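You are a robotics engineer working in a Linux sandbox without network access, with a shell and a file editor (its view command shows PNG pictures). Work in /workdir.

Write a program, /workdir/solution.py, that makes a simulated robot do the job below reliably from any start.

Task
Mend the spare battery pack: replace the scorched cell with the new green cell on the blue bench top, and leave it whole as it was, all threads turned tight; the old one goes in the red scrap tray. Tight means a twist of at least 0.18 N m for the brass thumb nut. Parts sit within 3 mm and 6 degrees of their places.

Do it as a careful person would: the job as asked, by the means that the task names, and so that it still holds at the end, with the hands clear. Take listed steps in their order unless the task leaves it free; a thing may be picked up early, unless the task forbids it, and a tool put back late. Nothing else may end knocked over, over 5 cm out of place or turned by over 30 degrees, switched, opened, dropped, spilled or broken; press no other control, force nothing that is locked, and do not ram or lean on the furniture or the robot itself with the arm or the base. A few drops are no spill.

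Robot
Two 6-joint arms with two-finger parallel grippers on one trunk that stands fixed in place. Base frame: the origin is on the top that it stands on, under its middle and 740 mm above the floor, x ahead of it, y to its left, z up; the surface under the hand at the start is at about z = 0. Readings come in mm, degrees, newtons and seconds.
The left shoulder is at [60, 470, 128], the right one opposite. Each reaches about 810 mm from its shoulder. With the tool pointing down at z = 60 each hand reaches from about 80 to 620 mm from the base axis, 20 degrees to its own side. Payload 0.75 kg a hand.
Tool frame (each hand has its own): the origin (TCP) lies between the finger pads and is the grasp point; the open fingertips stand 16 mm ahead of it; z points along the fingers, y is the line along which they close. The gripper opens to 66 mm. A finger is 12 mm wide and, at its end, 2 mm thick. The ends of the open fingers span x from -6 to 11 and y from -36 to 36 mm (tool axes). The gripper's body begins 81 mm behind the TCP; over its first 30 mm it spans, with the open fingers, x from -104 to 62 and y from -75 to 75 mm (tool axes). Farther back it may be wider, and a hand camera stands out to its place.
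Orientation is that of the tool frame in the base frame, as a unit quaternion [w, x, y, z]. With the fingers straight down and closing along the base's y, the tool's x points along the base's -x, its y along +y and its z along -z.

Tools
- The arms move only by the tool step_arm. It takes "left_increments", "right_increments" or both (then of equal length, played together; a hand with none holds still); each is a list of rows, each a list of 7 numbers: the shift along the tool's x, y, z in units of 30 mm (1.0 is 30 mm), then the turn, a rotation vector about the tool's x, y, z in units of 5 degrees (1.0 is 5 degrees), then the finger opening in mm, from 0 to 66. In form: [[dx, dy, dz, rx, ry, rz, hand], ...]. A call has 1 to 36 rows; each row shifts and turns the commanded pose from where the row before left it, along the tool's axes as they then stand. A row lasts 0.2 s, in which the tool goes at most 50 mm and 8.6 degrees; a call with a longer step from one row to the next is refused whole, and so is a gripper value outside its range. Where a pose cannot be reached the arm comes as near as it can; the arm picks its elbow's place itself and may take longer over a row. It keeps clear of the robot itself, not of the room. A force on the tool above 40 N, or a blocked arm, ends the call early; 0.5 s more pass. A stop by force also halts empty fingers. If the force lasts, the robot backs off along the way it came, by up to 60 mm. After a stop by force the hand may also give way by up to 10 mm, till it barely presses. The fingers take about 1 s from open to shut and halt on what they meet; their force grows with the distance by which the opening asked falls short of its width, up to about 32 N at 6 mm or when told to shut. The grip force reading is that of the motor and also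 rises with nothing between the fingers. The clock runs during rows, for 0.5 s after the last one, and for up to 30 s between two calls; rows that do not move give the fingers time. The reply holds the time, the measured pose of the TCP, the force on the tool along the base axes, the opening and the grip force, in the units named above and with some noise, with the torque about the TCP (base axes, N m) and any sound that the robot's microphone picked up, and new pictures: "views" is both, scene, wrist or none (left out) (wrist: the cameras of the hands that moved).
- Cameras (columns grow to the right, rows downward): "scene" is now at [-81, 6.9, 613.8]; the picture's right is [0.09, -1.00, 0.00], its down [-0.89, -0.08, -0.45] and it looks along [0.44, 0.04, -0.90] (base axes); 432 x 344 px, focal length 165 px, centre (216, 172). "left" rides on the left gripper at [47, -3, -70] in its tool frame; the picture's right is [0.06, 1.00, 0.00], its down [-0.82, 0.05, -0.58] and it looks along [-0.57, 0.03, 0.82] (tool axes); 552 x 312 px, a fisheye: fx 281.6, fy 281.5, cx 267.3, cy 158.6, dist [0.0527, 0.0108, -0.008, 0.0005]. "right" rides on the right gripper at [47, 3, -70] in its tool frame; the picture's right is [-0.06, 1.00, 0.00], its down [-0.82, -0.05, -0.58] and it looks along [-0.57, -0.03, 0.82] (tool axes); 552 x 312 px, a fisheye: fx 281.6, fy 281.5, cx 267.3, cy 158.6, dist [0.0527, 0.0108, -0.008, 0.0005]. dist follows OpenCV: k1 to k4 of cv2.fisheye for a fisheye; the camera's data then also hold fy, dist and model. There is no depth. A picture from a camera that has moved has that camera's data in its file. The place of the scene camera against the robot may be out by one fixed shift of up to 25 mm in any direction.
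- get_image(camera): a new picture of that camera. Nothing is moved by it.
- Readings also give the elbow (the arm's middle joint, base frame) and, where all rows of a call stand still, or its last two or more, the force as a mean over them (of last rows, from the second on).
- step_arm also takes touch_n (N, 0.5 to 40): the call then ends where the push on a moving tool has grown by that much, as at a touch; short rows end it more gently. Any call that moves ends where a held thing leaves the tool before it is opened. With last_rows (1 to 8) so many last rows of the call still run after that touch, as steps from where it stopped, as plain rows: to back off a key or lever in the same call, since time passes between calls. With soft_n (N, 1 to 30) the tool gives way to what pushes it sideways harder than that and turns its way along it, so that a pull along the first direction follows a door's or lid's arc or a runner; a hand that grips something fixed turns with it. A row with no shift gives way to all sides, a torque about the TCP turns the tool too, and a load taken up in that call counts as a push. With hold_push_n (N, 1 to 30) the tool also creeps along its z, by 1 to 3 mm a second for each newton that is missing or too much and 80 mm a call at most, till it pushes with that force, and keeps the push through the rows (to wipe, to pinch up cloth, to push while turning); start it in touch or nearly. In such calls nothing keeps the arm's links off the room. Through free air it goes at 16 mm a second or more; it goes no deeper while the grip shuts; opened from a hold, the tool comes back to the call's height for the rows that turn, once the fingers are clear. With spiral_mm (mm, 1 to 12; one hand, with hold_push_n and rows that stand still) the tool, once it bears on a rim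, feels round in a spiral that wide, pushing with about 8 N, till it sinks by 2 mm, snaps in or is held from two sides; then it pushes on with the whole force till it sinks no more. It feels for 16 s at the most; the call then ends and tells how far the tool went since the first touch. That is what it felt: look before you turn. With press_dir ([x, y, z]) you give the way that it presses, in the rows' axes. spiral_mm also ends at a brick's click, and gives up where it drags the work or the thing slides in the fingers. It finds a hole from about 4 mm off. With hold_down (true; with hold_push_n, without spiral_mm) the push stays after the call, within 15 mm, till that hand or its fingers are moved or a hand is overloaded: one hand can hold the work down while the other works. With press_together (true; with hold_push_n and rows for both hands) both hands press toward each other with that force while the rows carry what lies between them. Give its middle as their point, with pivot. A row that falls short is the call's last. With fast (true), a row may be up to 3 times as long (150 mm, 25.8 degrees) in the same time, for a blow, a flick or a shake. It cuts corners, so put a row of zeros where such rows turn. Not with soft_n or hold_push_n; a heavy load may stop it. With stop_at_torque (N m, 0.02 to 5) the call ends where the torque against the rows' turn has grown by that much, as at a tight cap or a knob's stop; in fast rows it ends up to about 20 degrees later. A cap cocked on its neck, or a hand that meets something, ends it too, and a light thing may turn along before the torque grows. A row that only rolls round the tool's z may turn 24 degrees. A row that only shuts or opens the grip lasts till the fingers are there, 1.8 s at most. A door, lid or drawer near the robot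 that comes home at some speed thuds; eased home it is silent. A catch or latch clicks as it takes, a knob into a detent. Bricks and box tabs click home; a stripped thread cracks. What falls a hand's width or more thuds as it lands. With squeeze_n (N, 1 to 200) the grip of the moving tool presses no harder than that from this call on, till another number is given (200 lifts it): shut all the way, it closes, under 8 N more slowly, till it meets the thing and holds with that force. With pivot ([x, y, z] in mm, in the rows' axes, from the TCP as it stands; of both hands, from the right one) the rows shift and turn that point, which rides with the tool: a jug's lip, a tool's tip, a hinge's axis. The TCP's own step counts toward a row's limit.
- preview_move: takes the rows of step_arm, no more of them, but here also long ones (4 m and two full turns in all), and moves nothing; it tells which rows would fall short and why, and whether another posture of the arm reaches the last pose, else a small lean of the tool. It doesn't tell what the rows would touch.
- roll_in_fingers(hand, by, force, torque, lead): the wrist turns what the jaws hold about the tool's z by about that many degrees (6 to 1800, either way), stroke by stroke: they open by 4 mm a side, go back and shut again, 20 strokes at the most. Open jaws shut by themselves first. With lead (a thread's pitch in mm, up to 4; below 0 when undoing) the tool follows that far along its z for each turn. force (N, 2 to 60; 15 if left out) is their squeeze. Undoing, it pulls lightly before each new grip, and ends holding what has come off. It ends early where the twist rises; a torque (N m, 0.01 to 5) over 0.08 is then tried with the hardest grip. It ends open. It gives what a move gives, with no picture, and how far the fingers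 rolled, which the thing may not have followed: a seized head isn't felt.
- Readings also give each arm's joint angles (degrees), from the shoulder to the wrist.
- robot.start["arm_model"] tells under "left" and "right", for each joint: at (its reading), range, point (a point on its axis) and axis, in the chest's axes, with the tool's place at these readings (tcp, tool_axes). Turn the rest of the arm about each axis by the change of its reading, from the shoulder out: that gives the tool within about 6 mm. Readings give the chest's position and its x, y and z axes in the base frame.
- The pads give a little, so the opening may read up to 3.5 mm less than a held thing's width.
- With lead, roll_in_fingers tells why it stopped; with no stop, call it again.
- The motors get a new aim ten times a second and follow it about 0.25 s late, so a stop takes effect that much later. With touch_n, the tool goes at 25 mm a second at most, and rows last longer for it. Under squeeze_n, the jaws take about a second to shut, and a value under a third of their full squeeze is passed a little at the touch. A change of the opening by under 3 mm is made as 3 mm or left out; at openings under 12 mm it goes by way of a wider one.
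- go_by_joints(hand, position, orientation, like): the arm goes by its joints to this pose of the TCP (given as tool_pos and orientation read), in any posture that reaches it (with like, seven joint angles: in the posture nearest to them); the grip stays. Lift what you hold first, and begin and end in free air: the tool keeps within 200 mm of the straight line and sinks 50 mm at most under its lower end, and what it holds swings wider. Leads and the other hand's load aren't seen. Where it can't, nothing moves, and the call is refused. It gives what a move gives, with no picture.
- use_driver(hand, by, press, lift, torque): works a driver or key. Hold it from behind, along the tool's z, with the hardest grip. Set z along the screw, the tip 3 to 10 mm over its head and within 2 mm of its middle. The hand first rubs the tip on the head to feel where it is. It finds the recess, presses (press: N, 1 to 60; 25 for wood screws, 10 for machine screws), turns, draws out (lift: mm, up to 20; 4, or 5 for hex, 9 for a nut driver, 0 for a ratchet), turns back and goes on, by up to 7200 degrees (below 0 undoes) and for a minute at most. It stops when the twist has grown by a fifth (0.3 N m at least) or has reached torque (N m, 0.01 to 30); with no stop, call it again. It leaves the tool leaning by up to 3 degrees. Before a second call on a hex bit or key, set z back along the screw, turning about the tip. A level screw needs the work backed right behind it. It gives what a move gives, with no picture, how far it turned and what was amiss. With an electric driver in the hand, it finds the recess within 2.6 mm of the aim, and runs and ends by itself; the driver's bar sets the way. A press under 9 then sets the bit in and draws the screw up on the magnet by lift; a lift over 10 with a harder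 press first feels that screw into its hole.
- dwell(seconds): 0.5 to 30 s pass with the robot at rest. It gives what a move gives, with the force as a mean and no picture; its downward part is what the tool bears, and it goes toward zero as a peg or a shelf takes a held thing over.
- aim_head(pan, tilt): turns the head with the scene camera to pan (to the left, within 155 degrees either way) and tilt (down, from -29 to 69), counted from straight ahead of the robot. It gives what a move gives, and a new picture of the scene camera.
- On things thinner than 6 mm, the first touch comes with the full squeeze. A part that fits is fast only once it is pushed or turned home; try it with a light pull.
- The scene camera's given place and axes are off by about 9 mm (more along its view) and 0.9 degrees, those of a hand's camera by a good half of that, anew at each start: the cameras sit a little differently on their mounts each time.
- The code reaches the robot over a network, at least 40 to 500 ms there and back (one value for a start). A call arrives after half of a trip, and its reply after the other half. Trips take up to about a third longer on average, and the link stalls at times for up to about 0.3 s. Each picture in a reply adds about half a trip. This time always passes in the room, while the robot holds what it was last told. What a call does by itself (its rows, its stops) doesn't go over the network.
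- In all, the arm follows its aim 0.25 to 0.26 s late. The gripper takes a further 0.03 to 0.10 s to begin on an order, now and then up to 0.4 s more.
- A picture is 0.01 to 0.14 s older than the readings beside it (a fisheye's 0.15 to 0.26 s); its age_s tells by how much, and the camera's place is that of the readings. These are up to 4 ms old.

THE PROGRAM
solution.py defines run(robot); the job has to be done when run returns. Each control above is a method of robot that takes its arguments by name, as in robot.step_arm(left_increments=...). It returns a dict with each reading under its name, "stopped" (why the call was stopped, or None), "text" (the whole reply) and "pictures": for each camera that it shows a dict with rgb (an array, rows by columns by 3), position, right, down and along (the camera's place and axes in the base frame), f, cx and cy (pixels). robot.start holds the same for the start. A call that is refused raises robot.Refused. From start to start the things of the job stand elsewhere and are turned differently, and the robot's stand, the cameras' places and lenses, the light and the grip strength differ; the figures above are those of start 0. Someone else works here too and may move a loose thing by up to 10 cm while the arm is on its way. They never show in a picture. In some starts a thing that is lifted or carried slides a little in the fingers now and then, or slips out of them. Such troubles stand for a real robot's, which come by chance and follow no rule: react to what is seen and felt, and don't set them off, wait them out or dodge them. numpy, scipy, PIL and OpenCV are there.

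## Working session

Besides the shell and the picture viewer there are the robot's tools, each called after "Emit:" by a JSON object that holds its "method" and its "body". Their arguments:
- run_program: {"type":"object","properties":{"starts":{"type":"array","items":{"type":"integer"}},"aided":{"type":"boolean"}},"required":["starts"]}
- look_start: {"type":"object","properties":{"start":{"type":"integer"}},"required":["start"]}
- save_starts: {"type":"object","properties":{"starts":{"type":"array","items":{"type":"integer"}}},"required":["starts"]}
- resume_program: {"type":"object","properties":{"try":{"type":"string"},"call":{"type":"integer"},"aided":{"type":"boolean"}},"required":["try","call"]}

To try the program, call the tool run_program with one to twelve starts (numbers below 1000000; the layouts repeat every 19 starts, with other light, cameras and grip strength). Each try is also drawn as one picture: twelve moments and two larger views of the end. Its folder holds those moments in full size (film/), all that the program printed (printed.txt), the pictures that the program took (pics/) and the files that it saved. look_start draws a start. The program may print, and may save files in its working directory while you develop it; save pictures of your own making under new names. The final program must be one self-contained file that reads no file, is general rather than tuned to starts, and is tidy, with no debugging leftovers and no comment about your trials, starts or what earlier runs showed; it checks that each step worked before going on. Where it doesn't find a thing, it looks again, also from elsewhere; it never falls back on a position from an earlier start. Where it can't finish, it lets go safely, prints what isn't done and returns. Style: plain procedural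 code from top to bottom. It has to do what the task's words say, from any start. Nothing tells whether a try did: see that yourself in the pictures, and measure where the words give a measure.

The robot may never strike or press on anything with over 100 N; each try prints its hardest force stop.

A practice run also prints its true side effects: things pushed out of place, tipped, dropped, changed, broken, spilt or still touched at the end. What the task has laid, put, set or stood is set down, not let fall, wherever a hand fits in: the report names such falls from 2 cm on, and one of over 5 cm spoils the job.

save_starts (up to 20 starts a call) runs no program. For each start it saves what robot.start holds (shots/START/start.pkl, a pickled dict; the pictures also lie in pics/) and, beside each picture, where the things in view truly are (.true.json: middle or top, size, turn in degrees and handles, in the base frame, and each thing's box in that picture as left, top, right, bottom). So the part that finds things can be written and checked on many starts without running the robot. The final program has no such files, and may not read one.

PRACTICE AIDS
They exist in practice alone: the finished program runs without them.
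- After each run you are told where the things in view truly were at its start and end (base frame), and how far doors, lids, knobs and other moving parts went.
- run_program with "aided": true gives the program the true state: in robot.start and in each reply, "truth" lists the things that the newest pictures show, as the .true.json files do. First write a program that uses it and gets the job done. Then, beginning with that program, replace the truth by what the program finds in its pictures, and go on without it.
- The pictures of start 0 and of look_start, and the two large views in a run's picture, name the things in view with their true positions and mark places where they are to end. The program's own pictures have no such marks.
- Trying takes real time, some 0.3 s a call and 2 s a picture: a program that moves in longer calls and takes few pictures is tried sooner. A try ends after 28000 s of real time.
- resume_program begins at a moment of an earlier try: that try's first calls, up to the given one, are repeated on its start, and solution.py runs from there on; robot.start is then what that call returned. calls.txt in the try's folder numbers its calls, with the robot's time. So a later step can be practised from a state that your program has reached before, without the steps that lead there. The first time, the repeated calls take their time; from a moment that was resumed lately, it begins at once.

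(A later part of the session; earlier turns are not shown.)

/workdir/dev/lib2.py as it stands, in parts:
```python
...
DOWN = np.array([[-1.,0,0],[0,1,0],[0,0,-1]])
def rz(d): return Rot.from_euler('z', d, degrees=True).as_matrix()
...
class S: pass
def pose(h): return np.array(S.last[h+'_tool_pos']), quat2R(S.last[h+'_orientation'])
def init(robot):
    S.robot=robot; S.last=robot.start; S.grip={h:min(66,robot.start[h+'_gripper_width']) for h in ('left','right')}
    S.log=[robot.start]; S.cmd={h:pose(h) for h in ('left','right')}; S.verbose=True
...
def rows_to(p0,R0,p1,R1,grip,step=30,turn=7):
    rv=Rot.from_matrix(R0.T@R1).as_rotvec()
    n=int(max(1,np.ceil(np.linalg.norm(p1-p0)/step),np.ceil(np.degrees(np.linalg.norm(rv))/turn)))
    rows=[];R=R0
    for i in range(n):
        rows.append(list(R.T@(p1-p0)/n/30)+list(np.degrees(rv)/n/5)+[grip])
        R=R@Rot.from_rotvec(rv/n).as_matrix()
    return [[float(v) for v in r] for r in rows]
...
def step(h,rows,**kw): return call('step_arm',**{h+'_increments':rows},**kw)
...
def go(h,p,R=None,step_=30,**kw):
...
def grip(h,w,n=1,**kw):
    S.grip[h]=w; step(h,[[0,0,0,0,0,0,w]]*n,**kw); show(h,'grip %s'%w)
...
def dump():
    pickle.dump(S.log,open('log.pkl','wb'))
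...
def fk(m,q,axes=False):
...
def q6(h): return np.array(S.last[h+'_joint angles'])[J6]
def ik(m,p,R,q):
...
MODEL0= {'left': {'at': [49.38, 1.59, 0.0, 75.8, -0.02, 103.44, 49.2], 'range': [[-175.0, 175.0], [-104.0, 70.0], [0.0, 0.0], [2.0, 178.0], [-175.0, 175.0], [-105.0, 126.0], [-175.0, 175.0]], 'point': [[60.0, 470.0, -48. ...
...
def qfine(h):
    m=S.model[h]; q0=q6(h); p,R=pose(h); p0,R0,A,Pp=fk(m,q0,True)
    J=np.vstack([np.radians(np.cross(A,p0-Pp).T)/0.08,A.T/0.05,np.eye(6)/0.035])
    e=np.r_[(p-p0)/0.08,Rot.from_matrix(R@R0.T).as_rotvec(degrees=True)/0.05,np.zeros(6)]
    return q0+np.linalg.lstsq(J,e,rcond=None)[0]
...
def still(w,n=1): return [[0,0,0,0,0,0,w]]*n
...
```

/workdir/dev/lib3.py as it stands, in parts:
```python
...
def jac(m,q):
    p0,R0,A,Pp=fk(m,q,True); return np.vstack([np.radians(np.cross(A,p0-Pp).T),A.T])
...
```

```bash
cd /workdir; head -90 runs/011_start0/printed.txt | cut -c1-400
```

```text
{'stopped': None, 'text': 'every row is in reach', 'every row is in reach': '', 'truth': [{'name': 'battery pack base', 'centre': [173.0, 53.0, 63.0], 'size': [240.0, 92.0, 126.0], 'yaw': -96.0, 'tilt': 0, 'foot_top_z': [0.0, 126.0]}, {'name': 'green cell', 'centre': [180.0, 112.0, 49.0], 'size': [32.0, 32.0, 70.0], 'yaw': -96.0, 'tilt': 0, 'foot_top_z': [14.0, 84.0]}, {'name': 'green cell', 'cent
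[174.23  53.5   89.68]
[20.3, 2.6, 2.6] [ 0.79 -0.01 -0.45  0.15  0.13  0.06]
[19.6, 3.5, 11.1] [-2.11  0.15 -0.93  0.44 -0.28 -0.76]
[15.1, 9.8, 7.5] [-0.04 -0.72 -8.77  2.16 -0.8  -0.07]
(0, 0, 0)
    [11.8, 3.5, 2.0, 2.8, 2.2, 2.2, 2.2, 2.3, 2.3, 2.3]
    [  0.18   0.87 142.95  -1.28  -0.96   0.08]
    [  0.05   0.86 139.26  -1.48  -0.47   0.12]
    [  0.3    0.98 134.16  -1.72   0.09   0.13]
    [0.0, 0.0, 0.5]
(1, 0, 0)
    [3.8, 3.6, 2.7, 2.5, 4.1, 2.5, 2.2, 1.9, 2.1, 1.9]
    [  0.32   0.18 141.43  -1.1   -1.12  -0.05]
    [  0.41   0.18 141.34  -1.09  -1.12  -0.17]
    [  0.85   0.7  138.48  -1.2   -0.91  -0.27]
    [0.6, 0.2, 0.0]
(-1, 0, 0)
    [6.2, 2.3, 2.5, 2.0, 1.8, 3.7, 4.1, 3.4, 4.1, 3.4]
    [  0.12   0.9  143.3   -1.02  -1.36   0.02]
    [  0.19   0.92 143.39  -1.02  -1.39  -0.04]
    [  0.38   1.13 139.9   -1.16  -0.97  -0.03]
    [-0.1, 2.0, 0.3]
(0, 1, 0)
    [4.0, 3.8, 2.2, 1.5, 1.6, 1.7, 1.7, 1.6, 2.7, 2.1]
    [ -0.7    1.79 142.99  -0.61  -1.05   0.03]
    [ -0.31   2.65 142.8   -0.64  -1.25   0.03]
    [ -0.18   2.76 138.01  -0.84  -0.69   0.13]
    [-0.2, 0.5, 0.1]
(0, -1, 0)
    [10.5, 4.4, 3.2, 4.8, 3.0, 2.5, 2.6, 2.4, 2.3, 2.6]
    [ -0.94   0.06 143.52  -1.28  -1.24   0.04]
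    [ -0.3    0.14 142.55  -1.28  -1.26  -0.07]
    [ -0.1    0.35 138.93  -1.44  -0.86  -0.05]
    [-0.1, 2.9, -0.6]
(2, 0, 0)
    [7.2, 5.3, 2.5, 2.3, 2.3, 2.3, 2.3, 2.3, 2.3, 2.3]
    [  1.91   0.78 143.28  -0.73  -1.47  -0.02]
    [  2.34   1.08 140.53  -0.81  -1.31  -0.11]
    [  2.55   1.28 137.8   -0.95  -0.98  -0.16]
    [-1.1, 0.3, 1.2]
[]
(-2, 0, 0)
    [13.6, 2.4, 3.4, 3.9, 2.3, 1.7, 1.7, 1.5, 1.8, 1.7]
    [ -1.35   0.47 143.89  -0.97  -0.65   0.05]
    [ -1.78   0.4  141.32  -1.16  -0.19   0.06]
    [ -1.06   0.62 136.07  -1.39   0.26   0.08]
    [-1.2, 5.0, -2.5]
(0, 2, 0)
    [7.5, 5.7, 6.9, 4.4, 1.8, 4.2, 1.4, 1.5, 1.9, 4.1]
    [ -1.09   2.53 142.7   -0.23  -0.43   0.19]
    [ -1.09   2.73 142.85  -0.23  -0.45   0.21]
    [ -0.79   2.6  137.67  -0.53   0.17   0.19]
    [-0.7, 3.9, -0.9]
(0, -2, 0)
    [12.4, 4.4, 2.8, 2.3, 2.1, 2.1, 2.2, 2.2, 2.2, 2.1]
    [  0.43  -0.8  143.65  -1.21  -0.89  -0.08]
    [  0.46  -0.74 139.88  -1.43  -0.36   0.34]
    [  0.58  -0.59 134.99  -1.69   0.22   0.37]
    [-0.8, 0.8, -0.8]
(0, 0, 1)
    [5.8, 2.3, 1.9, 1.3, 1.8, 2.1, 1.4, 1.4, 1.8, 1.5]
    [  0.27   0.4  143.09  -0.86  -0.74   1.01]
    [  0.36   0.38 143.01  -0.91  -0.76   1.03]
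    [ -0.27  -0.02 136.27  -1.35   0.32   1.04]
    [-0.7, 4.6, -2.3]
(0, 0, -1)
    [10.2, 3.7, 3.1, 1.8, 1.8, 1.5, 1.5, 1.5, 1.5, 1.5]
    [ -0.33   0.57 143.13  -0.83  -0.53  -1.03]
    [ -0.51   0.89 142.01  -0.78  -0.34  -0.93]
    [  0.02   1.04 139.71  -0.86  -0.16  -0.93]
    [-0.1, -0.7, 0.3]
(0, 0, 0)
    [4.3, 1.9, 1.9, 3.3, 1.3, 1.7, 3.7, 1.7, 3.6, 1.4]
    [  0.52   0.56 142.5   -0.71  -0.66  -0.01]
    [  0.83   1.05 139.63  -0.87  -0.44  -0.  ]
    [  0.75   1.04 135.75  -1.05   0.07  -0.01]
    [-0.2, 2.8, -0.9]
[]
(3, 0, 0)
    [8.5, 3.9, 1.5, 1.6, 1.7, 1.7, 1.4, 1.4, 1.4, 1.6]
    [  2.88   0.51 141.94  -0.93  -0.61   0.02]
    [  4.37   1.03 139.94  -0.9   -0.78   0.04]
    [  4.26   0.97 134.41  -1.23  -0.     0.05]
    [0.2, 2.5, 0.3]
(-3, 0, 0)
    [23.2, 4.5, 2.1, 1.4, 1.5, 1.2, 1.3, 1.5, 1.6, 1.6]
    [ -2.41   0.45 143.77  -0.48   0.    -0.11]
    [ -2.52   0.64 143.77  -0.49   0.01  -0.16]
    [ -2.14   0.67 141.89  -0.57   0.14  -0.15]
```

View /workdir/runs/011_start0/film.png

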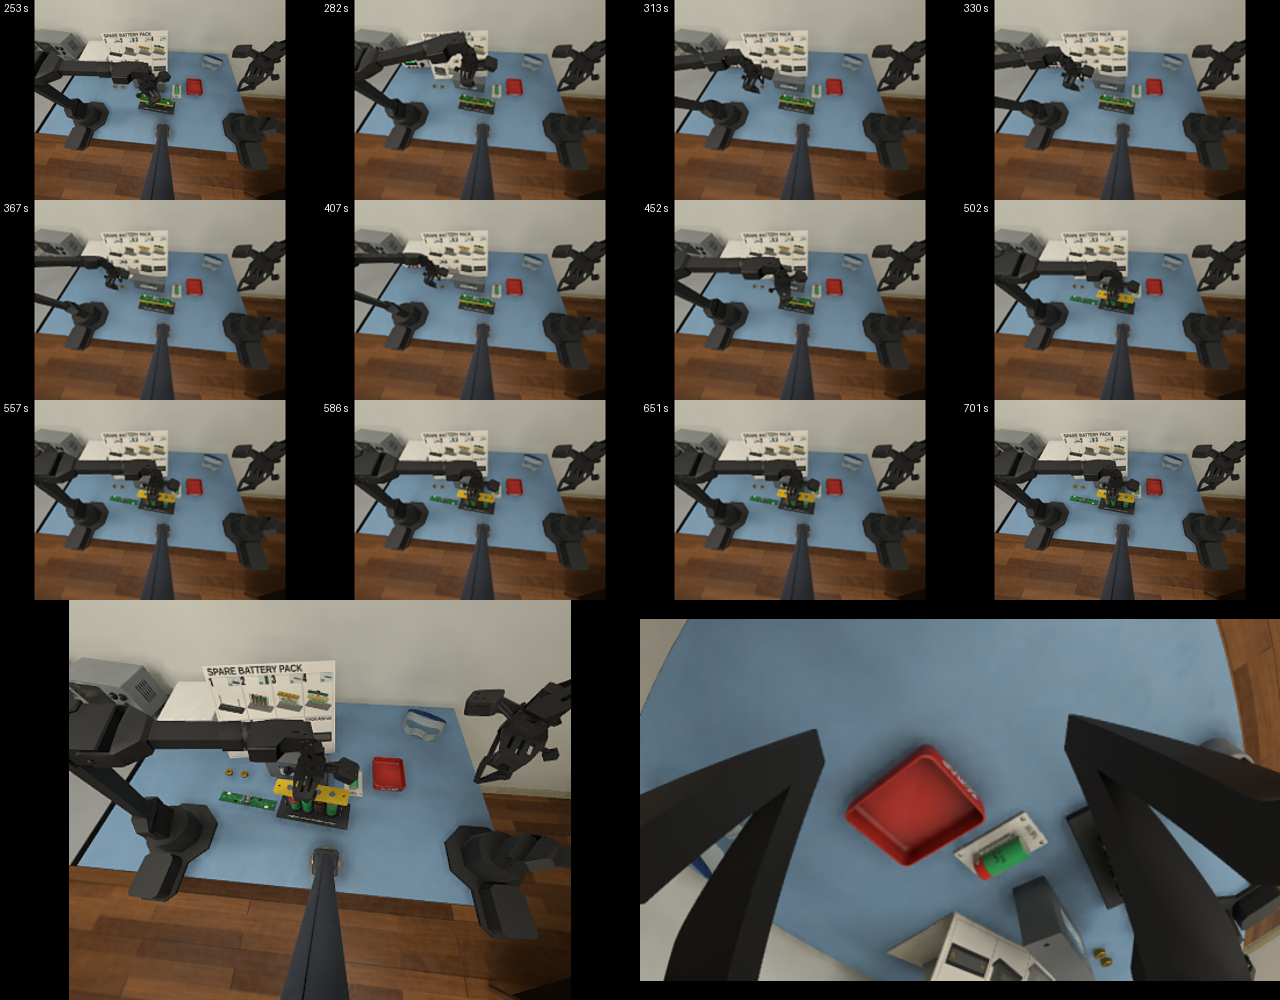

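```bash
cd /workdir; python3 - <<'E'
exec(open('dev/lib2.py').read()); exec(open('dev/lib3.py').read())
np.set_printoptions(suppress=True,precision=2,linewidth=220,sign=' ',floatmode='fixed')
d=pickle.load(open('runs/010_start0/steps.pkl','rb')); m=MODEL0['left']
for kk in range(3):
    L=[];T=[];M=[];pq=None
    for k,qc,q1,q2,F in d:
        if k!=kk: continue
        J=jac(m,q2); J[:3]*=180/np.pi/1000
        T.append(J.T@np.array(F)); L.append(qc-q2); M.append(q2-pq if pq is not None else q2*0); pq=q2
    L=np.array(L);T=np.array(T);M=np.array(M)
    for j in range(6):
        A=np.c_[L[:,j],np.ones(len(L))]; x=np.linalg.lstsq(A,T[:,j],rcond=None)[0]
        up=M[:,j]>0.1; dn=M[:,j]<-0.1
        print(kk,j,x,'res',(T[:,j]-A@x).std().round(3),'corr',np.corrcoef(L[:,j],T[:,j])[0,1].round(2),'up tau',T[up,j].mean().round(2),T[up,j].std().round(2),'lag',L[up,j].mean().round(2),L[up,j].std().round(2),'dn',T[dn,j].mean().round(2),T[dn,j].std().round(2),'lag',L[dn,j].mean().round(2),L[dn,j].std().round(2))
jl=pickle.load(open('runs/011_start0/jl.pkl','rb'))
pc=None
for q,qc,q1 in jl[9:60]:
    if pc is not None: print(qc-pc,'|',q1-q,'|',qc-q1)
    pc=qc
E
```

```text
0 0 [-0.12  0.03] res 0.249 corr -0.08 up tau -0.11 0.21 lag 0.28 0.11 dn 0.05 0.27 lag 0.0 0.07
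0 1 [-0.64  1.00] res 0.488 corr -0.57 up tau -0.09 0.56 lag 1.76 0.17 dn 0.63 0.31 lag 0.58 0.15
0 2 [-1.01 -1.06] res 0.839 corr -0.4 up tau -0.94 0.34 lag -0.77 0.37 dn 0.73 0.88 lag -1.26 0.39
0 3 [-0.17 -0.03] res 0.118 corr -0.25 up tau -0.06 0.12 lag -0.21 0.15 dn 0.1 0.1 lag -0.47 0.13
0 4 [-0.29  0.11] res 0.593 corr -0.11 up tau 0.03 0.68 lag 0.51 0.22 dn -0.17 0.51 lag 0.44 0.18
0 5 [-0.06  0.00] res 0.02 corr -0.37 up tau 0.0 0.02 lag 0.03 0.12 dn 0.01 0.01 lag -0.06 0.13
1 0 [ 0.01  0.02] res 0.138 corr 0.01 up tau -0.02 0.14 lag 0.72 0.16 dn 0.08 0.15 lag 0.48 0.15
1 1 [-0.75  1.10] res 0.276 corr -0.69 up tau -0.36 0.22 lag 1.82 0.13 dn 0.6 0.28 lag 1.0 0.16
1 2 [-1.43 -1.46] res 0.452 corr -0.75 up tau -0.75 0.19 lag -0.68 0.09 dn 0.76 0.22 lag -1.48 0.16
1 3 [-0.34 -0.29] res 0.103 corr -0.5 up tau -0.06 0.09 lag -0.74 0.13 dn 0.06 0.09 lag -1.0 0.13
1 4 [-0.26 -0.00] res 0.312 corr -0.2 up tau -0.21 0.3 lag 0.64 0.17 dn -0.19 0.33 lag 0.31 0.19
1 5 [-0.04  0.03] res 0.027 corr -0.26 up tau -0.01 0.03 lag 0.77 0.23 dn 0.0 0.02 lag 0.81 0.17
2 0 [ 0.11 -0.06] res 0.171 corr 0.13 up tau -0.03 0.17 lag 0.85 0.12 dn 0.04 0.18 lag 0.67 0.19
2 1 [-0.65  0.53] res 0.349 corr -0.63 up tau -0.1 0.34 lag 0.96 0.2 dn 0.54 0.36 lag 0.08 0.25
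2 2 [-2.15 -1.66] res 0.541 corr -0.78 up tau -0.73 0.35 lag -0.62 0.08 dn 1.07 0.45 lag -1.16 0.13
2 3 [-0.31 -0.59] res 0.094 corr -0.51 up tau -0.06 0.13 lag -1.76 0.2 dn 0.04 0.08 lag -1.92 0.13
2 4 [-0.31  0.30] res 0.39 corr -0.19 up tau 0.07 0.35 lag 0.71 0.2 dn 0.06 0.48 lag 0.43 0.19
2 5 [-0.02  0.03] res 0.034 corr -0.14 up tau -0.0 0.03 lag 1.69 0.21 dn 0.0 0.04 lag 1.69 0.25
[-0.05  0.07  0.04  0.27 -0.43 -0.60] | [ 0.09  0.12  0.01  0.02 -0.11 -0.61] | [-0.13  1.39 -0.41  0.31 -0.12 -0.29]
[-0.03 -0.51  0.01 -0.15  0.23  0.06] | [ 0.02  0.03 -0.08  0.01  0.30 -0.18] | [-0.18  0.85 -0.32  0.15 -0.20 -0.05]
[ 0.02  0.03  0.17  0.01 -0.42  0.31] | [-0.13 -0.03  0.01  0.15 -0.38 -0.09] | [-0.02  0.90 -0.16  0.01 -0.23  0.35]
[ 0.01 -0.03  0.01  0.02  0.14  0.08] | [-0.01  0.01  0.00 -0.00 -0.01 -0.00] | [-0.00  0.86 -0.16  0.03 -0.08  0.43]
[-0.01  0.01  0.00 -0.00 -0.01  0.09] | [ 0.00  0.01 -0.01  0.00 -0.01  0.00] | [-0.02  0.86 -0.14  0.02 -0.08  0.52]
[ 0.00  0.01 -0.01  0.00  0.33  0.09] | [-0.02 -0.01  0.05  0.04 -0.02  0.30] | [ 0.01  0.89 -0.20 -0.02  0.26  0.32]
[-0.02 -0.01  0.05  0.04 -0.23 -0.32] | [ 0.00  0.01  0.00 -0.00 -0.00 -0.00] | [-0.01  0.86 -0.16  0.03  0.04 -0.00]
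[ 0.00  0.01  0.00 -0.00 -0.00 -0.18] | [ 0.00  0.00  0.01 -0.01  0.00 -0.12] | [-0.02  0.87 -0.17  0.03  0.03 -0.06]
[ 0.00  0.00  0.01 -0.01  0.00 -0.04] | [ 0.01  0.01  0.01  0.00 -0.00  0.00] | [-0.02  0.86 -0.16  0.02  0.03 -0.10]
[ 0.01  0.90  0.01  0.00 -0.00  0.13] | [-0.01  0.47  0.03  0.00  0.03  0.02] | [-0.01  1.30 -0.18  0.02  0.00  0.01]
[-0.01  0.70  0.03  0.00  0.03  0.02] | [-0.01  0.67  0.01  0.01 -0.07 -0.00] | [-0.01  1.33 -0.17  0.02  0.10  0.03]
[-0.01 -2.29  0.01  0.01 -0.07 -0.00] | [ 0.02 -0.72  0.08 -0.01 -0.03 -0.02] | [-0.04 -0.24 -0.24  0.04  0.07  0.04]
[ 0.02  0.11  0.08 -0.01 -0.51 -0.02] | [-0.01 -0.03  0.01  0.00 -0.41 -0.00] | [-0.01 -0.11 -0.16  0.02 -0.04  0.03]
[-0.01 -0.41  0.01  0.25  0.46 -0.00] | [ 0.05 -0.11 -0.02  0.13  0.30  0.03] | [-0.06 -0.42 -0.14  0.15  0.12 -0.01]
[ 0.05 -0.16 -0.02 -0.12 -0.47  0.03] | [-0.03 -0.29  0.02 -0.01  0.01 -0.01] | [ 0.01 -0.28 -0.18  0.04 -0.36  0.03]
[-0.03  0.52  0.02 -0.01 -0.17 -0.01] | [-0.01 -0.01  0.05 -0.01 -0.66 -0.00] | [-0.01  0.25 -0.20  0.04  0.13  0.03]
[-0.01 -0.01  0.05 -0.01  0.56 -0.00] | [-0.01 -0.00  0.02  0.00  0.56 -0.00] | [ 0.00  0.24 -0.17  0.02  0.13  0.03]
[-0.01 -0.00  0.02  0.00 -0.51 -0.23] | [ 0.02 -0.01  0.02 -0.10 -0.19  0.08] | [-0.04  0.24 -0.17  0.13 -0.18 -0.28]
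[ 0.02 -0.01  0.02  0.01  0.20 -0.16] | [ 0.14 -0.03  0.02 -0.14 -0.09 -0.07] | [-0.15  0.26 -0.18  0.27  0.11 -0.37]
[-0.01 -0.03  0.02 -0.01  0.05  0.32] | [-0.01 -0.01  0.01  0.13 -0.02 -0.01] | [-0.15  0.24 -0.16  0.14  0.18 -0.04]
[-0.01 -0.01  0.01 -0.31 -0.02 -0.13] | [ 0.01 -0.00  0.01 -0.13  0.03  0.01] | [-0.17  0.23 -0.16 -0.04  0.13 -0.18]
[ 0.01 -0.00  0.01  0.15  0.03  0.18] | [-0.02 -0.03  0.20  0.02 -0.01 -0.01] | [-0.14  0.27 -0.35  0.09  0.18  0.00]
[-0.02  0.86 -0.11  0.02 -0.01 -0.13] | [ 0.01  0.02 -0.01 -0.01 -0.01 -0.12] | [-0.16  1.11 -0.46  0.11  0.18 -0.01]
[ 0.01  0.63 -0.01 -0.01 -0.01 -0.01] | [-0.05  0.39 -0.01  0.02 -0.14 -0.15] | [-0.11  1.35 -0.45  0.09  0.30  0.14]
[-0.05 -2.00 -0.01  0.02 -0.14 -0.15] | [ 0.01 -0.28  0.02 -0.03 -0.07  0.02] | [-0.17 -0.36 -0.48  0.14  0.23 -0.04]
[ 0.01  0.14  0.02 -0.34  0.64  0.44] | [-0.01 -0.04  0.02 -0.06  0.61  0.24] | [-0.14 -0.18 -0.48 -0.14  0.26  0.16]
[-0.01 -0.24  0.02  0.19 -0.48 -0.14] | [ 0.01 -0.21 -0.05 -0.09 -0.30  0.01] | [-0.17 -0.21 -0.41  0.13  0.07  0.01]
[ 0.01  0.53 -0.05  0.02  0.55  0.01] | [ 0.01 -0.00  0.02  0.10  0.21 -0.00] | [-0.17  0.32 -0.48  0.05  0.41  0.03]
[ 0.01 -0.00  0.02 -0.29 -0.21 -0.00] | [-0.00 -0.02  0.01 -0.12  0.00 -0.11] | [-0.16  0.34 -0.47 -0.12  0.20  0.13]
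[-0.00 -0.02  0.01  0.14  0.00  0.27] | [-0.01  0.00 -0.02 -0.12  0.29  0.47] | [-0.14  0.32 -0.44  0.14 -0.09 -0.07]
[-0.01  0.00 -0.02 -0.00 -0.44 -0.34] | [-0.01 -0.03  0.02  0.02 -0.73 -0.35] | [-0.15  0.35 -0.48  0.12  0.20 -0.05]
[-0.01 -0.03  0.02  0.02  0.60  0.07] | [-0.06  0.00 -0.03  0.09  0.09 -0.21] | [-0.10  0.32 -0.44  0.05  0.71  0.23]
[ 0.04  0.00 -0.03  0.26  0.20  0.21] | [ 0.01 -0.03  0.03  0.00  0.63  0.38] | [-0.06  0.35 -0.50  0.31  0.28  0.06]
[ 0.01 -0.03  0.03  0.10 -0.58 -0.30] | [-0.01 -0.03 -0.01  0.23  0.01  0.03] | [-0.04  0.35 -0.45  0.18 -0.31 -0.27]
[-0.01 -0.03 -0.01 -0.07 -0.27 -0.24] | [ 0.01 -0.00 -0.01 -0.02 -0.61 -0.24] | [-0.06  0.32 -0.45  0.14  0.02 -0.28]
[ 0.01  0.90 -0.01 -0.02  0.05  0.12] | [-0.00 -0.00 -0.01  0.01 -0.00 -0.07] | [-0.05  1.22 -0.45  0.10  0.07 -0.09]
[-0.00  0.63 -0.01  0.01 -0.00  0.02] | [-0.01  0.48 -0.02 -0.02 -0.02 -0.00] | [-0.04  1.37 -0.44  0.14  0.08 -0.08]
[-0.01 -1.72 -0.02 -0.02 -0.02 -0.00] | [ 0.06 -0.01  0.01  0.02 -0.26  0.09] | [-0.11 -0.34 -0.47  0.10  0.32 -0.16]
[ 0.06  0.16  0.01 -0.43  0.21  0.09] | [-0.01 -0.02 -0.00 -0.01  0.01 -0.00] | [-0.04 -0.15 -0.46 -0.33  0.52 -0.07]
[-0.01 -0.31 -0.00 -0.27  0.23 -0.00] | [ 0.02 -0.22  0.03 -0.53  0.23  0.21] | [-0.07 -0.24 -0.49 -0.07  0.52 -0.29]
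[ 0.02 -0.08  0.03  0.30 -0.21  0.05] | [ 0.12  0.03 -0.06 -0.06  0.02  0.11] | [-0.18 -0.35 -0.40  0.29  0.29 -0.34]
[-0.01 -0.11  0.18 -0.15  0.02  0.01] | [ 0.01 -0.03 -0.01 -0.01  0.01 -0.03] | [-0.20 -0.43 -0.21  0.15  0.29 -0.31]
[ 0.01 -0.07 -0.01 -0.01  0.01 -0.03] | [-0.01 -0.11  0.05 -0.02 -0.04 -0.00] | [-0.18 -0.39 -0.27  0.16  0.34 -0.34]
[-0.01  0.50  0.05 -0.02 -0.04 -0.12] | [-0.02 -0.01  0.00 -0.05  0.03 -0.38] | [-0.17  0.12 -0.22  0.19  0.27 -0.08]
[-0.02 -0.01  0.00 -0.05  0.03  0.37] | [-0.02 -0.01  0.00  0.06  0.08  0.11] | [-0.16  0.11 -0.23  0.08  0.23  0.18]
[-0.02 -0.01  0.00 -0.03 -0.06  0.08] | [-0.00 -0.05  0.04 -0.00  0.04 -0.00] | [-0.19  0.16 -0.26  0.05  0.13  0.27]
[-0.00 -0.05  0.04 -0.00 -0.35  0.17] | [-0.01  0.05 -0.03 -0.05 -0.24  0.38] | [-0.18  0.06 -0.19  0.10  0.02  0.06]
[-0.01  0.05 -0.03  0.22  0.17 -0.31] | [-0.05 -0.07  0.04  0.14  0.21 -0.21] | [-0.14  0.18 -0.26  0.18 -0.02 -0.04]
[-0.05  1.11  0.04 -0.12  0.01  0.09] | [-0.13  0.02  0.01  0.10 -0.20 -0.15] | [-0.06  1.27 -0.23 -0.04  0.19  0.21]
[ 0.01  0.63  0.01 -0.01 -0.00 -0.03] | [ 0.00  0.61  0.03 -0.03 -0.05  0.09] | [-0.05  1.28 -0.26 -0.03  0.24  0.09]
```

```bash
cd /workdir; cat > dev/e2.py <<'E'
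def run(robot):
    robot.start.update(robot.step_arm(left_increments=[[0,0,0,0,0,0,66]]))
    init(robot); S.model=MODEL0; S.verbose=False
    np.set_printoptions(sign=' ',floatmode='fixed')
    h='left'; S.grip[h]=66; m=S.model[h]
    R=rz(-96)@DOWN; P=np.array([173,53,200.])
    go(h,P,R)
    def seq(ps,tail=0,st=30):
        rows=[]; p0,R0=S.cmd[h]
        for p1,R1 in ps:
            rows+=rows_to(p0,R0,p1,R1,66,st); p0,R0=p1,R1
        step(h,rows+still(66,tail)); S.cmd[h]=(p0,R0)
    def rep(tag,P1):
        q=qfine(h); print(tag,pose(h)[0]-P1,ik(m,P1,R,q)-q)
    for i in range(6):
        seq([(P+[0,0,15],R)]); seq([(P,R)]); rep('same',P)
    qc=ik(m,P,R,q6(h)); back=np.array([1,-2,-1.5,1.5,1.5,1.5])
    for i in range(6):
        seq([fk(m,qc+back)]); seq([(P,R)]); rep('diag',P)
    for i in range(8):
        P1=P+[0.25*i,0,0]; qc=ik(m,P1,R,q6(h))
        seq([fk(m,qc+back)]); seq([(P1,R)]); rep('diagx',P1)
    for i in range(8):
        P1=P+[0.25*i,0,0]; qc=ik(m,P1,R,q6(h))
        seq([fk(m,qc+back)]); seq([fk(m,qc+back*k) for k in (0.7,0.4,0.2,0.1,0)],2); rep('slowx',P1)
    for j in (0,3,4,5):
        for i in range(14):
            qc[j]+=0.08; seq([fk(m,qc)]); q=qfine(h); print('creep',j,qc-q)
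E
cat dev/lib2.py dev/lib3.py dev/e2.py > solution.py
```

```text
(no output)
```

Emit:
{"method": "resume_program", "body": {"try": "010_start0", "call": 487, "aided": true}}

```text
start 0: the program ran to its end; ended at 622 s after 114 calls; force stops 0; side effects: none; picture: runs/012_start0/film.png
truly, at the start (base frame, mm): battery pack base middle [175.0, 52.0, 63.0], turned -95.0 degrees; green cell middle [302.0, -79.0, 22.0], turned -90.0 degrees; battery pack hood middle [175.0, 52.0, 65.0], turned -95.0 degrees; brass thumb nut middle [183.0, 144.0, 124.0], turned -95.0 degrees; brass thumb nut middle [166.0, -39.0, 124.0], turned -95.0 degrees; scrap top [340.0, -205.0, 4.0], turned -90.0 degrees; battery leaflet middle [499.0, 217.0, 133.0], turned -82.0 degrees; red scrap tray middle [340.0, -205.0, 16.0], turned -90.0 degrees; bench meter range knob middle [474.0, 529.0, 50.0], turned to 0.0 degrees (shut 0.0, open 180.0)
truly, at the end (base frame, mm): battery pack base middle [173.0, 53.0, 63.0], turned -96.0 degrees; green cell middle [180.0, 112.0, 49.0], turned -96.0 degrees; green cell middle [175.0, 73.0, 49.0], turned -96.0 degrees; green cell middle [302.0, -79.0, 22.0], turned -90.0 degrees; green cell middle [167.0, -7.0, 49.0], turned -96.0 degrees; yellow cell spacer middle [101.0, 260.0, 7.0], turned -97.0 degrees; contact board middle [192.0, 288.0, 11.0], turned -97.0 degrees; battery pack hood middle [320.0, 121.0, 51.0], turned -96.0 degrees; brass thumb nut middle [299.0, 328.0, 8.0], turned -2.0 degrees; brass thumb nut middle [302.0, 388.0, 8.0], turned 104.0 degrees; scorched cell middle [171.0, 33.0, 49.0], turned -96.0 degrees; scrap top [340.0, -205.0, 4.0], turned -90.0 degrees; red scrap tray middle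 [340.0, -205.0, 16.0], turned -90.0 degrees; battery leaflet middle [499.0, 217.0, 133.0], turned -82.0 degrees; safety goggles middle [610.0, -370.0, 37.0], turned -115.0 degrees
truly, parts that move: bench meter range knob turns from 0 (shut) to 180 (open) degrees: 0 at the start, 0 to 0 on the way, 0 at the end
04  0.08 -0.23]
creep 0 [-0.15  0.09  0.49 -0.03  0.11 -0.23]
creep 0 [-0.09  0.08  0.23 -0.04  0.09 -0.24]
creep 0 [-0.00  0.07  0.21 -0.04  0.09 -0.24]
creep 0 [ 0.07  0.07  0.18 -0.02  0.09 -0.24]
creep 0 [ 0.17  0.07  0.16 -0.06  0.10 -0.26]
creep 0 [ 0.18  0.08  0.17 -0.04  0.10 -0.42]
creep 0 [ 0.17  0.07  0.17 -0.00  0.09 -0.23]
creep 0 [ 0.20  0.04  0.19 -0.04  0.23 -0.25]
creep 0 [ 0.25  0.01  0.21 -0.04  0.26 -0.33]
creep 0 [ 0.19  0.02  0.16 -0.02 -0.06 -0.13]
creep 0 [ 0.12  0.01  0.18 -0.06 -0.08 -0.18]
creep 0 [ 0.10 -0.04  0.23 -0.07 -0.22 -0.22]
creep 3 [ 0.02 -0.04  0.25  0.02 -0.21 -0.32]
creep 3 [ 0.01 -0.05  0.26  0.09 -0.20 -0.32]
creep 3 [ 0.01 -0.05  0.26  0.17 -0.20 -0.32]
creep 3 [-0.08 -0.06  0.26  0.25 -0.20 -0.42]
creep 3 [-0.07 -0.08  0.28  0.27 -0.22 -0.42]
creep 3 [-0.07 -0.09  0.29  0.35 -0.21 -0.42]
creep 3 [-0.15 -0.11  0.33  0.44 -0.23 -0.51]
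creep 3 [-0.16 -0.11  0.33  0.51 -0.24 -0.51]
creep 3 [-0.18 -0.11  0.35  0.20 -0.22 -0.52]
creep 3 [-0.19 -0.11  0.36  0.28 -0.21 -0.52]
creep 3 [-0.18 -0.13  0.39  0.35 -0.27 -0.64]
creep 3 [-0.20 -0.13  0.40  0.43 -0.26 -0.64]
creep 3 [-0.20 -0.13  0.40  0.51 -0.26 -0.64]
creep 3 [-0.34 -0.13  0.38  0.60 -0.27 -0.76]
creep 4 [-0.35 -0.14  0.37  0.60 -0.19 -0.76]
creep 4 [-0.35 -0.14  0.37  0.60 -0.10 -0.76]
creep 4 [-0.36 -0.14  0.36  0.59 -0.02 -0.76]
creep 4 [-0.36 -0.16  0.36  0.61  0.02 -0.76]
creep 4 [-0.36 -0.16  0.35  0.61  0.11 -0.76]
creep 4 [-0.36 -0.15  0.30  0.61  0.23 -0.76]
creep 4 [-0.35 -0.15  0.28  0.61  0.36 -0.76]
creep 4 [-0.27 -0.15  0.28  0.23 -0.05 -0.12]
creep 4 [-0.22 -0.14  0.29  0.19 -0.07 -0.04]
creep 4 [-0.22 -0.14  0.29  0.19  0.01 -0.06]
creep 4 [-0.22 -0.14  0.27  0.19  0.08 -0.06]
creep 4 [-0.22 -0.14  0.27  0.19  0.16 -0.06]
creep 4 [-0.21 -0.16  0.13  0.18  0.25 -0.12]
creep 4 [-0.21 -0.15  0.12  0.18  0.32 -0.12]
creep 5 [-0.22 -0.14  0.11  0.18  0.31 -0.45]
creep 5 [-0.22 -0.15  0.10  0.18  0.31 -0.37]
creep 5 [-0.21 -0.15  0.10  0.16  0.28 -0.29]
creep 5 [-0.19 -0.16  0.11  0.10  0.22 -0.20]
creep 5 [-0.19 -0.14  0.06  0.10  0.25 -0.12]
creep 5 [-0.19 -0.14  0.06  0.10  0.25 -0.04]
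creep 5 [-0.18 -0.13  0.07  0.11  0.25 -0.26]
creep 5 [-0.18 -0.13  0.05  0.11  0.24 -0.18]
creep 5 [-0.18 -0.13  0.05  0.11  0.24 -0.10]
creep 5 [-0.17 -0.13  0.05  0.09  0.21 -0.02]
creep 5 [-0.17 -0.14  0.04  0.09  0.22  0.06]
creep 5 [-0.17 -0.14  0.04  0.09  0.22  0.14]
creep 5 [-0.16 -0.14  0.02  0.09  0.21 -0.09]
creep 5 [-0.17 -0.12 -0.02  0.09  0.24 -0.01]
```

```bash
cd /workdir; cat runs/012_start0/printed.txt
```

```text
same [ 0.90 -1.80  3.10] [ 0.06 -0.29  1.01 -0.02 -0.55 -0.08]
same [ 0.90 -1.90  3.70] [ 0.05 -0.29  1.12 -0.02 -0.65 -0.08]
same [ 0.70 -2.00  2.70] [ 0.03 -0.33  1.00 -0.03 -0.53 -0.09]
same [ 0.80 -1.40  1.00] [ 0.07 -0.31  0.64 -0.05 -0.33 -0.08]
same [ 0.30 -1.80  1.00] [ 0.00 -0.33  0.67 -0.05 -0.27 -0.19]
same [ 0.10 -1.90  0.30] [-0.04 -0.32  0.52 -0.03 -0.11 -0.21]
diag [-0.60 -1.00  4.80] [-0.05  0.48  0.23 -0.12  0.17 -0.33]
diag [-0.70 -2.20  0.70] [-0.15  0.19 -0.15 -0.03  0.75 -0.31]
diag [-1.50 -1.10  4.80] [-0.15  0.58  0.08 -0.19  0.34 -0.28]
diag [-0.70  0.90  5.00] [-0.05  0.72 -0.08 -0.03  0.05 -0.12]
diag [-0.60 -1.30  4.40] [-0.02  0.31  0.39 -0.22  0.05 -0.20]
diag [-1.90 -2.30  5.20] [-0.24  0.15  0.78 -0.19 -0.23 -0.41]
diagx [-1.50 -3.70  3.40] [-0.26 -0.01  0.66 -0.13  0.25 -0.41]
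diagx [-2.95 -2.50  3.50] [-0.41  0.27  0.28 -0.11  0.28 -0.53]
diagx [-2.50 -3.80  4.00] [-0.43 -0.10  0.90 -0.03 -0.10 -0.58]
diagx [-2.35 -4.10  2.80] [-0.33 -0.08  0.65 -0.23  0.27 -0.43]
diagx [-2.30 -2.50  2.10] [-0.32  0.21  0.10 -0.12  0.49 -0.43]
diagx [-2.25 -1.90  4.20] [-0.31  0.23  0.47 -0.09 -0.03 -0.47]
diagx [-0.80 -2.00  3.00] [ 0.03  0.20  0.28 -0.43  0.30 -0.18]
diagx [-0.55 -1.90  4.60] [-0.12  0.02  0.84 -0.02 -0.34 -0.22]
slowx [-1.40 -2.00  5.30] [-0.14  0.26  0.63 -0.23 -0.11 -0.31]
slowx [-1.85 -2.40  3.70] [-0.26 -0.07  0.81 -0.12 -0.31 -0.34]
slowx [-0.50 -2.80  4.40] [-0.02  0.13  0.64 -0.31  0.15 -0.15]
slowx [-1.25 -1.90  4.80] [-0.14  0.39  0.35 -0.20  0.21 -0.42]
slowx [-1.00 -2.30  5.40] [-0.17  0.06  0.93 -0.10 -0.35 -0.31]
slowx [-2.65 -3.00  4.30] [-0.39  0.11  0.67 -0.11  0.00 -0.68]
slowx [-1.70 -2.50  4.00] [-0.34  0.15  0.55  0.07  0.08 -0.57]
slowx [-2.45 -3.10  4.60] [-0.40  0.08  0.75 -0.04 -0.05 -0.76]
creep 0 [-0.31  0.10  0.69 -0.04 -0.02 -0.76]
creep 0 [-0.24  0.08  0.58 -0.04  0.08 -0.23]
creep 0 [-0.15  0.09  0.49 -0.03  0.11 -0.23]
creep 0 [-0.09  0.08  0.23 -0.04  0.09 -0.24]
creep 0 [-0.00  0.07  0.21 -0.04  0.09 -0.24]
creep 0 [ 0.07  0.07  0.18 -0.02  0.09 -0.24]
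creep 0 [ 0.17  0.07  0.16 -0.06  0.10 -0.26]
creep 0 [ 0.18  0.08  0.17 -0.04  0.10 -0.42]
creep 0 [ 0.17  0.07  0.17 -0.00  0.09 -0.23]
creep 0 [ 0.20  0.04  0.19 -0.04  0.23 -0.25]
creep 0 [ 0.25  0.01  0.21 -0.04  0.26 -0.33]
creep 0 [ 0.19  0.02  0.16 -0.02 -0.06 -0.13]
creep 0 [ 0.12  0.01  0.18 -0.06 -0.08 -0.18]
creep 0 [ 0.10 -0.04  0.23 -0.07 -0.22 -0.22]
creep 3 [ 0.02 -0.04  0.25  0.02 -0.21 -0.32]
creep 3 [ 0.01 -0.05  0.26  0.09 -0.20 -0.32]
creep 3 [ 0.01 -0.05  0.26  0.17 -0.20 -0.32]
creep 3 [-0.08 -0.06  0.26  0.25 -0.20 -0.42]
creep 3 [-0.07 -0.08  0.28  0.27 -0.22 -0.42]
creep 3 [-0.07 -0.09  0.29  0.35 -0.21 -0.42]
creep 3 [-0.15 -0.11  0.33  0.44 -0.23 -0.51]
creep 3 [-0.16 -0.11  0.33  0.51 -0.24 -0.51]
creep 3 [-0.18 -0.11  0.35  0.20 -0.22 -0.52]
creep 3 [-0.19 -0.11  0.36  0.28 -0.21 -0.52]
creep 3 [-0.18 -0.13  0.39  0.35 -0.27 -0.64]
creep 3 [-0.20 -0.13  0.40  0.43 -0.26 -0.64]
creep 3 [-0.20 -0.13  0.40  0.51 -0.26 -0.64]
creep 3 [-0.34 -0.13  0.38  0.60 -0.27 -0.76]
creep 4 [-0.35 -0.14  0.37  0.60 -0.19 -0.76]
creep 4 [-0.35 -0.14  0.37  0.60 -0.10 -0.76]
creep 4 [-0.36 -0.14  0.36  0.59 -0.02 -0.76]
creep 4 [-0.36 -0.16  0.36  0.61  0.02 -0.76]
creep 4 [-0.36 -0.16  0.35  0.61  0.11 -0.76]
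creep 4 [-0.36 -0.15  0.30  0.61  0.23 -0.76]
creep 4 [-0.35 -0.15  0.28  0.61  0.36 -0.76]
creep 4 [-0.27 -0.15  0.28  0.23 -0.05 -0.12]
creep 4 [-0.22 -0.14  0.29  0.19 -0.07 -0.04]
creep 4 [-0.22 -0.14  0.29  0.19  0.01 -0.06]
creep 4 [-0.22 -0.14  0.27  0.19  0.08 -0.06]
creep 4 [-0.22 -0.14  0.27  0.19  0.16 -0.06]
creep 4 [-0.21 -0.16  0.13  0.18  0.25 -0.12]
creep 4 [-0.21 -0.15  0.12  0.18  0.32 -0.12]
creep 5 [-0.22 -0.14  0.11  0.18  0.31 -0.45]
creep 5 [-0.22 -0.15  0.10  0.18  0.31 -0.37]
creep 5 [-0.21 -0.15  0.10  0.16  0.28 -0.29]
creep 5 [-0.19 -0.16  0.11  0.10  0.22 -0.20]
creep 5 [-0.19 -0.14  0.06  0.10  0.25 -0.12]
creep 5 [-0.19 -0.14  0.06  0.10  0.25 -0.04]
creep 5 [-0.18 -0.13  0.07  0.11  0.25 -0.26]
creep 5 [-0.18 -0.13  0.05  0.11  0.24 -0.18]
creep 5 [-0.18 -0.13  0.05  0.11  0.24 -0.10]
creep 5 [-0.17 -0.13  0.05  0.09  0.21 -0.02]
creep 5 [-0.17 -0.14  0.04  0.09  0.22  0.06]
creep 5 [-0.17 -0.14  0.04  0.09  0.22  0.14]
creep 5 [-0.16 -0.14  0.02  0.09  0.21 -0.09]
creep 5 [-0.17 -0.12 -0.02  0.09  0.24 -0.01]
```

```bash
cd /workdir; cat > dev/e2.py <<'E'
def run(robot):
    robot.start.update(robot.step_arm(left_increments=[[0,0,0,0,0,0,66]]))
    init(robot); S.model=MODEL0; S.verbose=False
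    np.set_printoptions(sign=' ',floatmode='fixed')
    h='left'; S.grip[h]=66; m=S.model[h]; data=[]
    R=rz(-96)@DOWN; P=np.array([173,53,200.])
    go(h,P,R)
    def seq(ps,tail=0,st=30):
        rows=[]; p0,R0=S.cmd[h]
        for p1,R1 in ps:
            rows+=rows_to(p0,R0,p1,R1,66,st); p0,R0=p1,R1
        step(h,rows+still(66,tail)); S.cmd[h]=(p0,R0)
    def rep(tag):
        q=qfine(h); p,Rr=fk(m,q); F=S.last['left_ft_force']
        e=np.r_[p-P,Rot.from_matrix(Rr@R.T).as_rotvec(degrees=True)]; c=np.r_[S.cmd[h][0]-P,Rot.from_matrix(S.cmd[h][1]@R.T).as_rotvec(degrees=True)]
        data.append((tag,c,e,q,F)); print(tag,c,e,q,F)
    for ax in range(3):
        for s in [1]*16+[-1]*24+[1]*8:
            seq([(S.cmd[h][0]+np.eye(3)[ax]*s*(0.3,0.4,0.5)[ax],R)]); rep('xyz'[ax])
    for k in range(3):
        for s in (1,1,-1,-1,-1,-1,1,1):
            seq([(S.cmd[h][0]+[0,0,4*s],R)],st=0.5); rep('zslow')
    for s in [1]*12+[-1]*20:
        seq([(S.cmd[h][0],rz(0.1*s)@S.cmd[h][1])]); rep('yaw')
    pickle.dump(data,open('d.pkl','wb'))
E
cat dev/lib2.py dev/lib3.py dev/e2.py > solution.py
```

```text
(no output)
```

Emit:
{"method": "resume_program", "body": {"try": "010_start0", "call": 487}}

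```text
start 0: the program ran to its end; ended at 714 s after 202 calls; force stops 0; side effects: none; picture: runs/013_start0/film.png
truly, at the start (base frame, mm): battery pack base middle [175.0, 52.0, 63.0], turned -95.0 degrees; green cell middle [302.0, -79.0, 22.0], turned -90.0 degrees; battery pack hood middle [175.0, 52.0, 65.0], turned -95.0 degrees; brass thumb nut middle [183.0, 144.0, 124.0], turned -95.0 degrees; brass thumb nut middle [166.0, -39.0, 124.0], turned -95.0 degrees; scrap top [340.0, -205.0, 4.0], turned -90.0 degrees; battery leaflet middle [499.0, 217.0, 133.0], turned -82.0 degrees; red scrap tray middle [340.0, -205.0, 16.0], turned -90.0 degrees; bench meter range knob middle [474.0, 529.0, 50.0], turned to 0.0 degrees (shut 0.0, open 180.0)
truly, at the end (base frame, mm): battery pack base middle [173.0, 53.0, 63.0], turned -96.0 degrees; green cell middle [180.0, 112.0, 49.0], turned -96.0 degrees; green cell middle [175.0, 73.0, 49.0], turned -96.0 degrees; green cell middle [302.0, -79.0, 22.0], turned -90.0 degrees; green cell middle [167.0, -7.0, 49.0], turned -96.0 degrees; yellow cell spacer middle [101.0, 260.0, 7.0], turned -97.0 degrees; contact board middle [192.0, 288.0, 11.0], turned -97.0 degrees; battery pack hood middle [320.0, 121.0, 51.0], turned -96.0 degrees; brass thumb nut middle [299.0, 328.0, 8.0], turned -2.0 degrees; brass thumb nut middle [302.0, 388.0, 8.0], turned 104.0 degrees; scorched cell middle [171.0, 33.0, 49.0], turned -96.0 degrees; scrap top [340.0, -205.0, 4.0], turned -90.0 degrees; red scrap tray middle [340.0, -205.0, 16.0], turned -90.0 degrees; battery leaflet middle [499.0, 217.0, 133.0], turned -82.0 degrees; safety goggles middle [610.0, -370.0, 37.0], turned -115.0 degrees
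truly, parts that move: bench meter range knob turns from 0 (shut) to 180 (open) degrees: 0 at the start, 0 to 0 on the way, 0 at the end
57 -1.54 -2.34  0.11 -0.05  1.01] [ 74.85  14.79  76.25  -0.10  89.09 -20.18] [0.7, -2.5, 0.9]
yaw [ 0.00  0.00  0.00  0.00  0.00  0.80] [ 0.57 -1.54 -2.34  0.11 -0.05  1.01] [ 74.85  14.79  76.25  -0.10  89.09 -20.18] [1.1, -3.8, 1.8]
yaw [ 0.00  0.00  0.00  0.00  0.00  0.70] [ 0.57 -1.54 -2.34  0.11 -0.05  1.01] [ 74.85  14.79  76.25  -0.10  89.09 -20.18] [0.9, -2.7, 1.5]
yaw [ 0.00  0.00  0.00  0.00  0.00  0.60] [ 0.57 -1.54 -2.34  0.11 -0.05  1.01] [ 74.85  14.79  76.25  -0.10  89.09 -20.18] [0.1, 0.3, 0.3]
yaw [ 0.00  0.00  0.00  0.00  0.00  0.50] [ 0.25 -0.76 -2.26  0.32 -0.00  0.54] [ 74.87  14.78  76.26  -0.11  89.32 -20.63] [-1.4, 3.0, -1.3]
yaw [ 0.00  0.00  0.00  0.00  0.00  0.40] [ 0.05 -0.90 -2.13  0.26  0.06  0.55] [ 74.87  14.76  76.26  -0.03  89.29 -20.63] [-0.8, 1.2, -0.4]
yaw [ 0.00  0.00  0.00  0.00  0.00  0.30] [ 0.14 -1.05 -2.13  0.23  0.05  0.55] [ 74.86  14.77  76.23  -0.03  89.27 -20.63] [0.8, -0.6, 0.4]
yaw [ 0.00  0.00  0.00  0.00  0.00  0.20] [ 0.15 -1.13 -2.13  0.22  0.06  0.58] [ 74.86  14.78  76.22  -0.02  89.26 -20.61] [-0.4, 2.2, -1.2]
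yaw [ 0.00  0.00  0.00  0.00  0.00  0.10] [ 0.16 -1.17 -2.06  0.17  0.05  0.58] [ 74.86  14.76  76.25  -0.02  89.21 -20.61] [0.7, -1.4, -0.4]
yaw [ 0.00  0.00  0.00  0.00  0.00 -0.00] [ 0.35 -1.15 -2.08  0.14  0.16  0.05] [ 74.78  14.76  76.24   0.10  89.22 -21.22] [0.2, -1.8, 1.1]
yaw [ 0.00  0.00  0.00  0.00  0.00 -0.10] [ 0.55 -1.66 -2.31  0.03  0.13  0.05] [ 74.77  14.79  76.25   0.09  89.06 -21.23] [0.7, -1.7, 1.2]
yaw [ 0.00  0.00  0.00  0.00  0.00 -0.20] [ 0.56 -1.70 -2.33 -0.01  0.12  0.05] [ 74.77  14.77  76.28   0.09  89.01 -21.23] [-1.0, 1.0, -0.2]
yaw [ 0.00  0.00  0.00  0.00  0.00 -0.30] [ 0.56 -1.78 -2.33 -0.02  0.12  0.05] [ 74.77  14.78  76.27   0.09  89.00 -21.22] [-0.2, -3.4, 1.9]
yaw [ 0.00  0.00  0.00  0.00  0.00 -0.40] [ 1.08 -0.90 -2.23  0.22 -0.05 -0.15] [ 74.78  14.76  76.27  -0.13  89.20 -21.41] [-0.3, 3.0, -1.3]
yaw [ 0.00  0.00  0.00  0.00  0.00 -0.50] [ 1.19 -1.04 -2.10  0.19 -0.03 -0.20] [ 74.76  14.78  76.22  -0.10  89.21 -21.48] [-0.7, 3.4, -2.1]
yaw [ 0.00  0.00  0.00  0.00  0.00 -0.60] [ 1.19 -1.04 -2.01  0.18 -0.03 -0.20] [ 74.76  14.77  76.21  -0.10  89.22 -21.48] [0.0, -0.1, 0.0]
yaw [ 0.00  0.00  0.00  0.00  0.00 -0.70] [ 1.19 -1.04 -2.01  0.18 -0.03 -0.20] [ 74.76  14.77  76.21  -0.10  89.22 -21.48] [0.3, 1.0, -0.8]
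yaw [ 0.00  0.00  0.00  0.00  0.00 -0.80] [ 0.98 -1.13 -1.92  0.16 -0.04 -0.27] [ 74.79  14.77  76.20  -0.10  89.22 -21.53] [-0.2, 1.8, -0.7]
```

```bash
cd /workdir; cat > dev/plot.py <<'E'
import cv2,numpy as np
COL=[(0,0,220),(0,160,0),(220,0,0),(0,150,200),(200,0,200),(150,150,0)]
def panel(series,w=1500,h=260,title='',dash=()):
    im=np.full((h,w,3),255,np.uint8); a=np.concatenate([np.ravel(s) for s in list(series)+list(dash)]); lo,hi=np.nanmin(a),np.nanmax(a); hi+=1e-6
    Y=lambda v:(h-10-(np.array(v)-lo)/(hi-lo)*(h-20))
    st=10**np.floor(np.log10((hi-lo)/2.5))
    if (hi-lo)/st>12: st*=2
    for g in np.arange(np.ceil(lo/st)*st,hi,st):
        cv2.line(im,(40,int(Y(g))),(w,int(Y(g))),(220,220,220)); cv2.putText(im,'%g'%round(g,4),(0,int(Y(g))+4),0,0.4,(0,0,0))
    for grp,th in ((dash,1),(series,2)):
        for k,s in enumerate(grp):
            X=40+np.arange(len(s))/(max(len(s)-1,1))*(w-50); pts=np.c_[X,Y(s)].astype(np.int32)
            cv2.polylines(im,[pts],False,COL[k%6],th,cv2.LINE_AA)
    cv2.putText(im,title,(60,16),0,0.5,(0,0,0)); return im
def save(ps,f='/workdir/dev/a.png'): cv2.imwrite(f,np.vstack(ps))
E
python3 - <<'E'
import sys,pickle; sys.path.insert(0,'dev')
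from plot import *
d=pickle.load(open('runs/013_start0/d.pkl','rb'))
c=np.array([x[1] for x in d]);e=np.array([x[2] for x in d]);q=np.array([x[3] for x in d]);F=np.array([x[4] for x in d])
save([panel(e[:,:3].T,h=450,dash=c[:,:3].T,title='pos'),panel(e[:,3:].T,dash=c[:,3:].T,title='rot'),panel((q-q[0]).T,title='q'),panel(F.T,title='F',h=200)])
E
```

```text
(no output)
```

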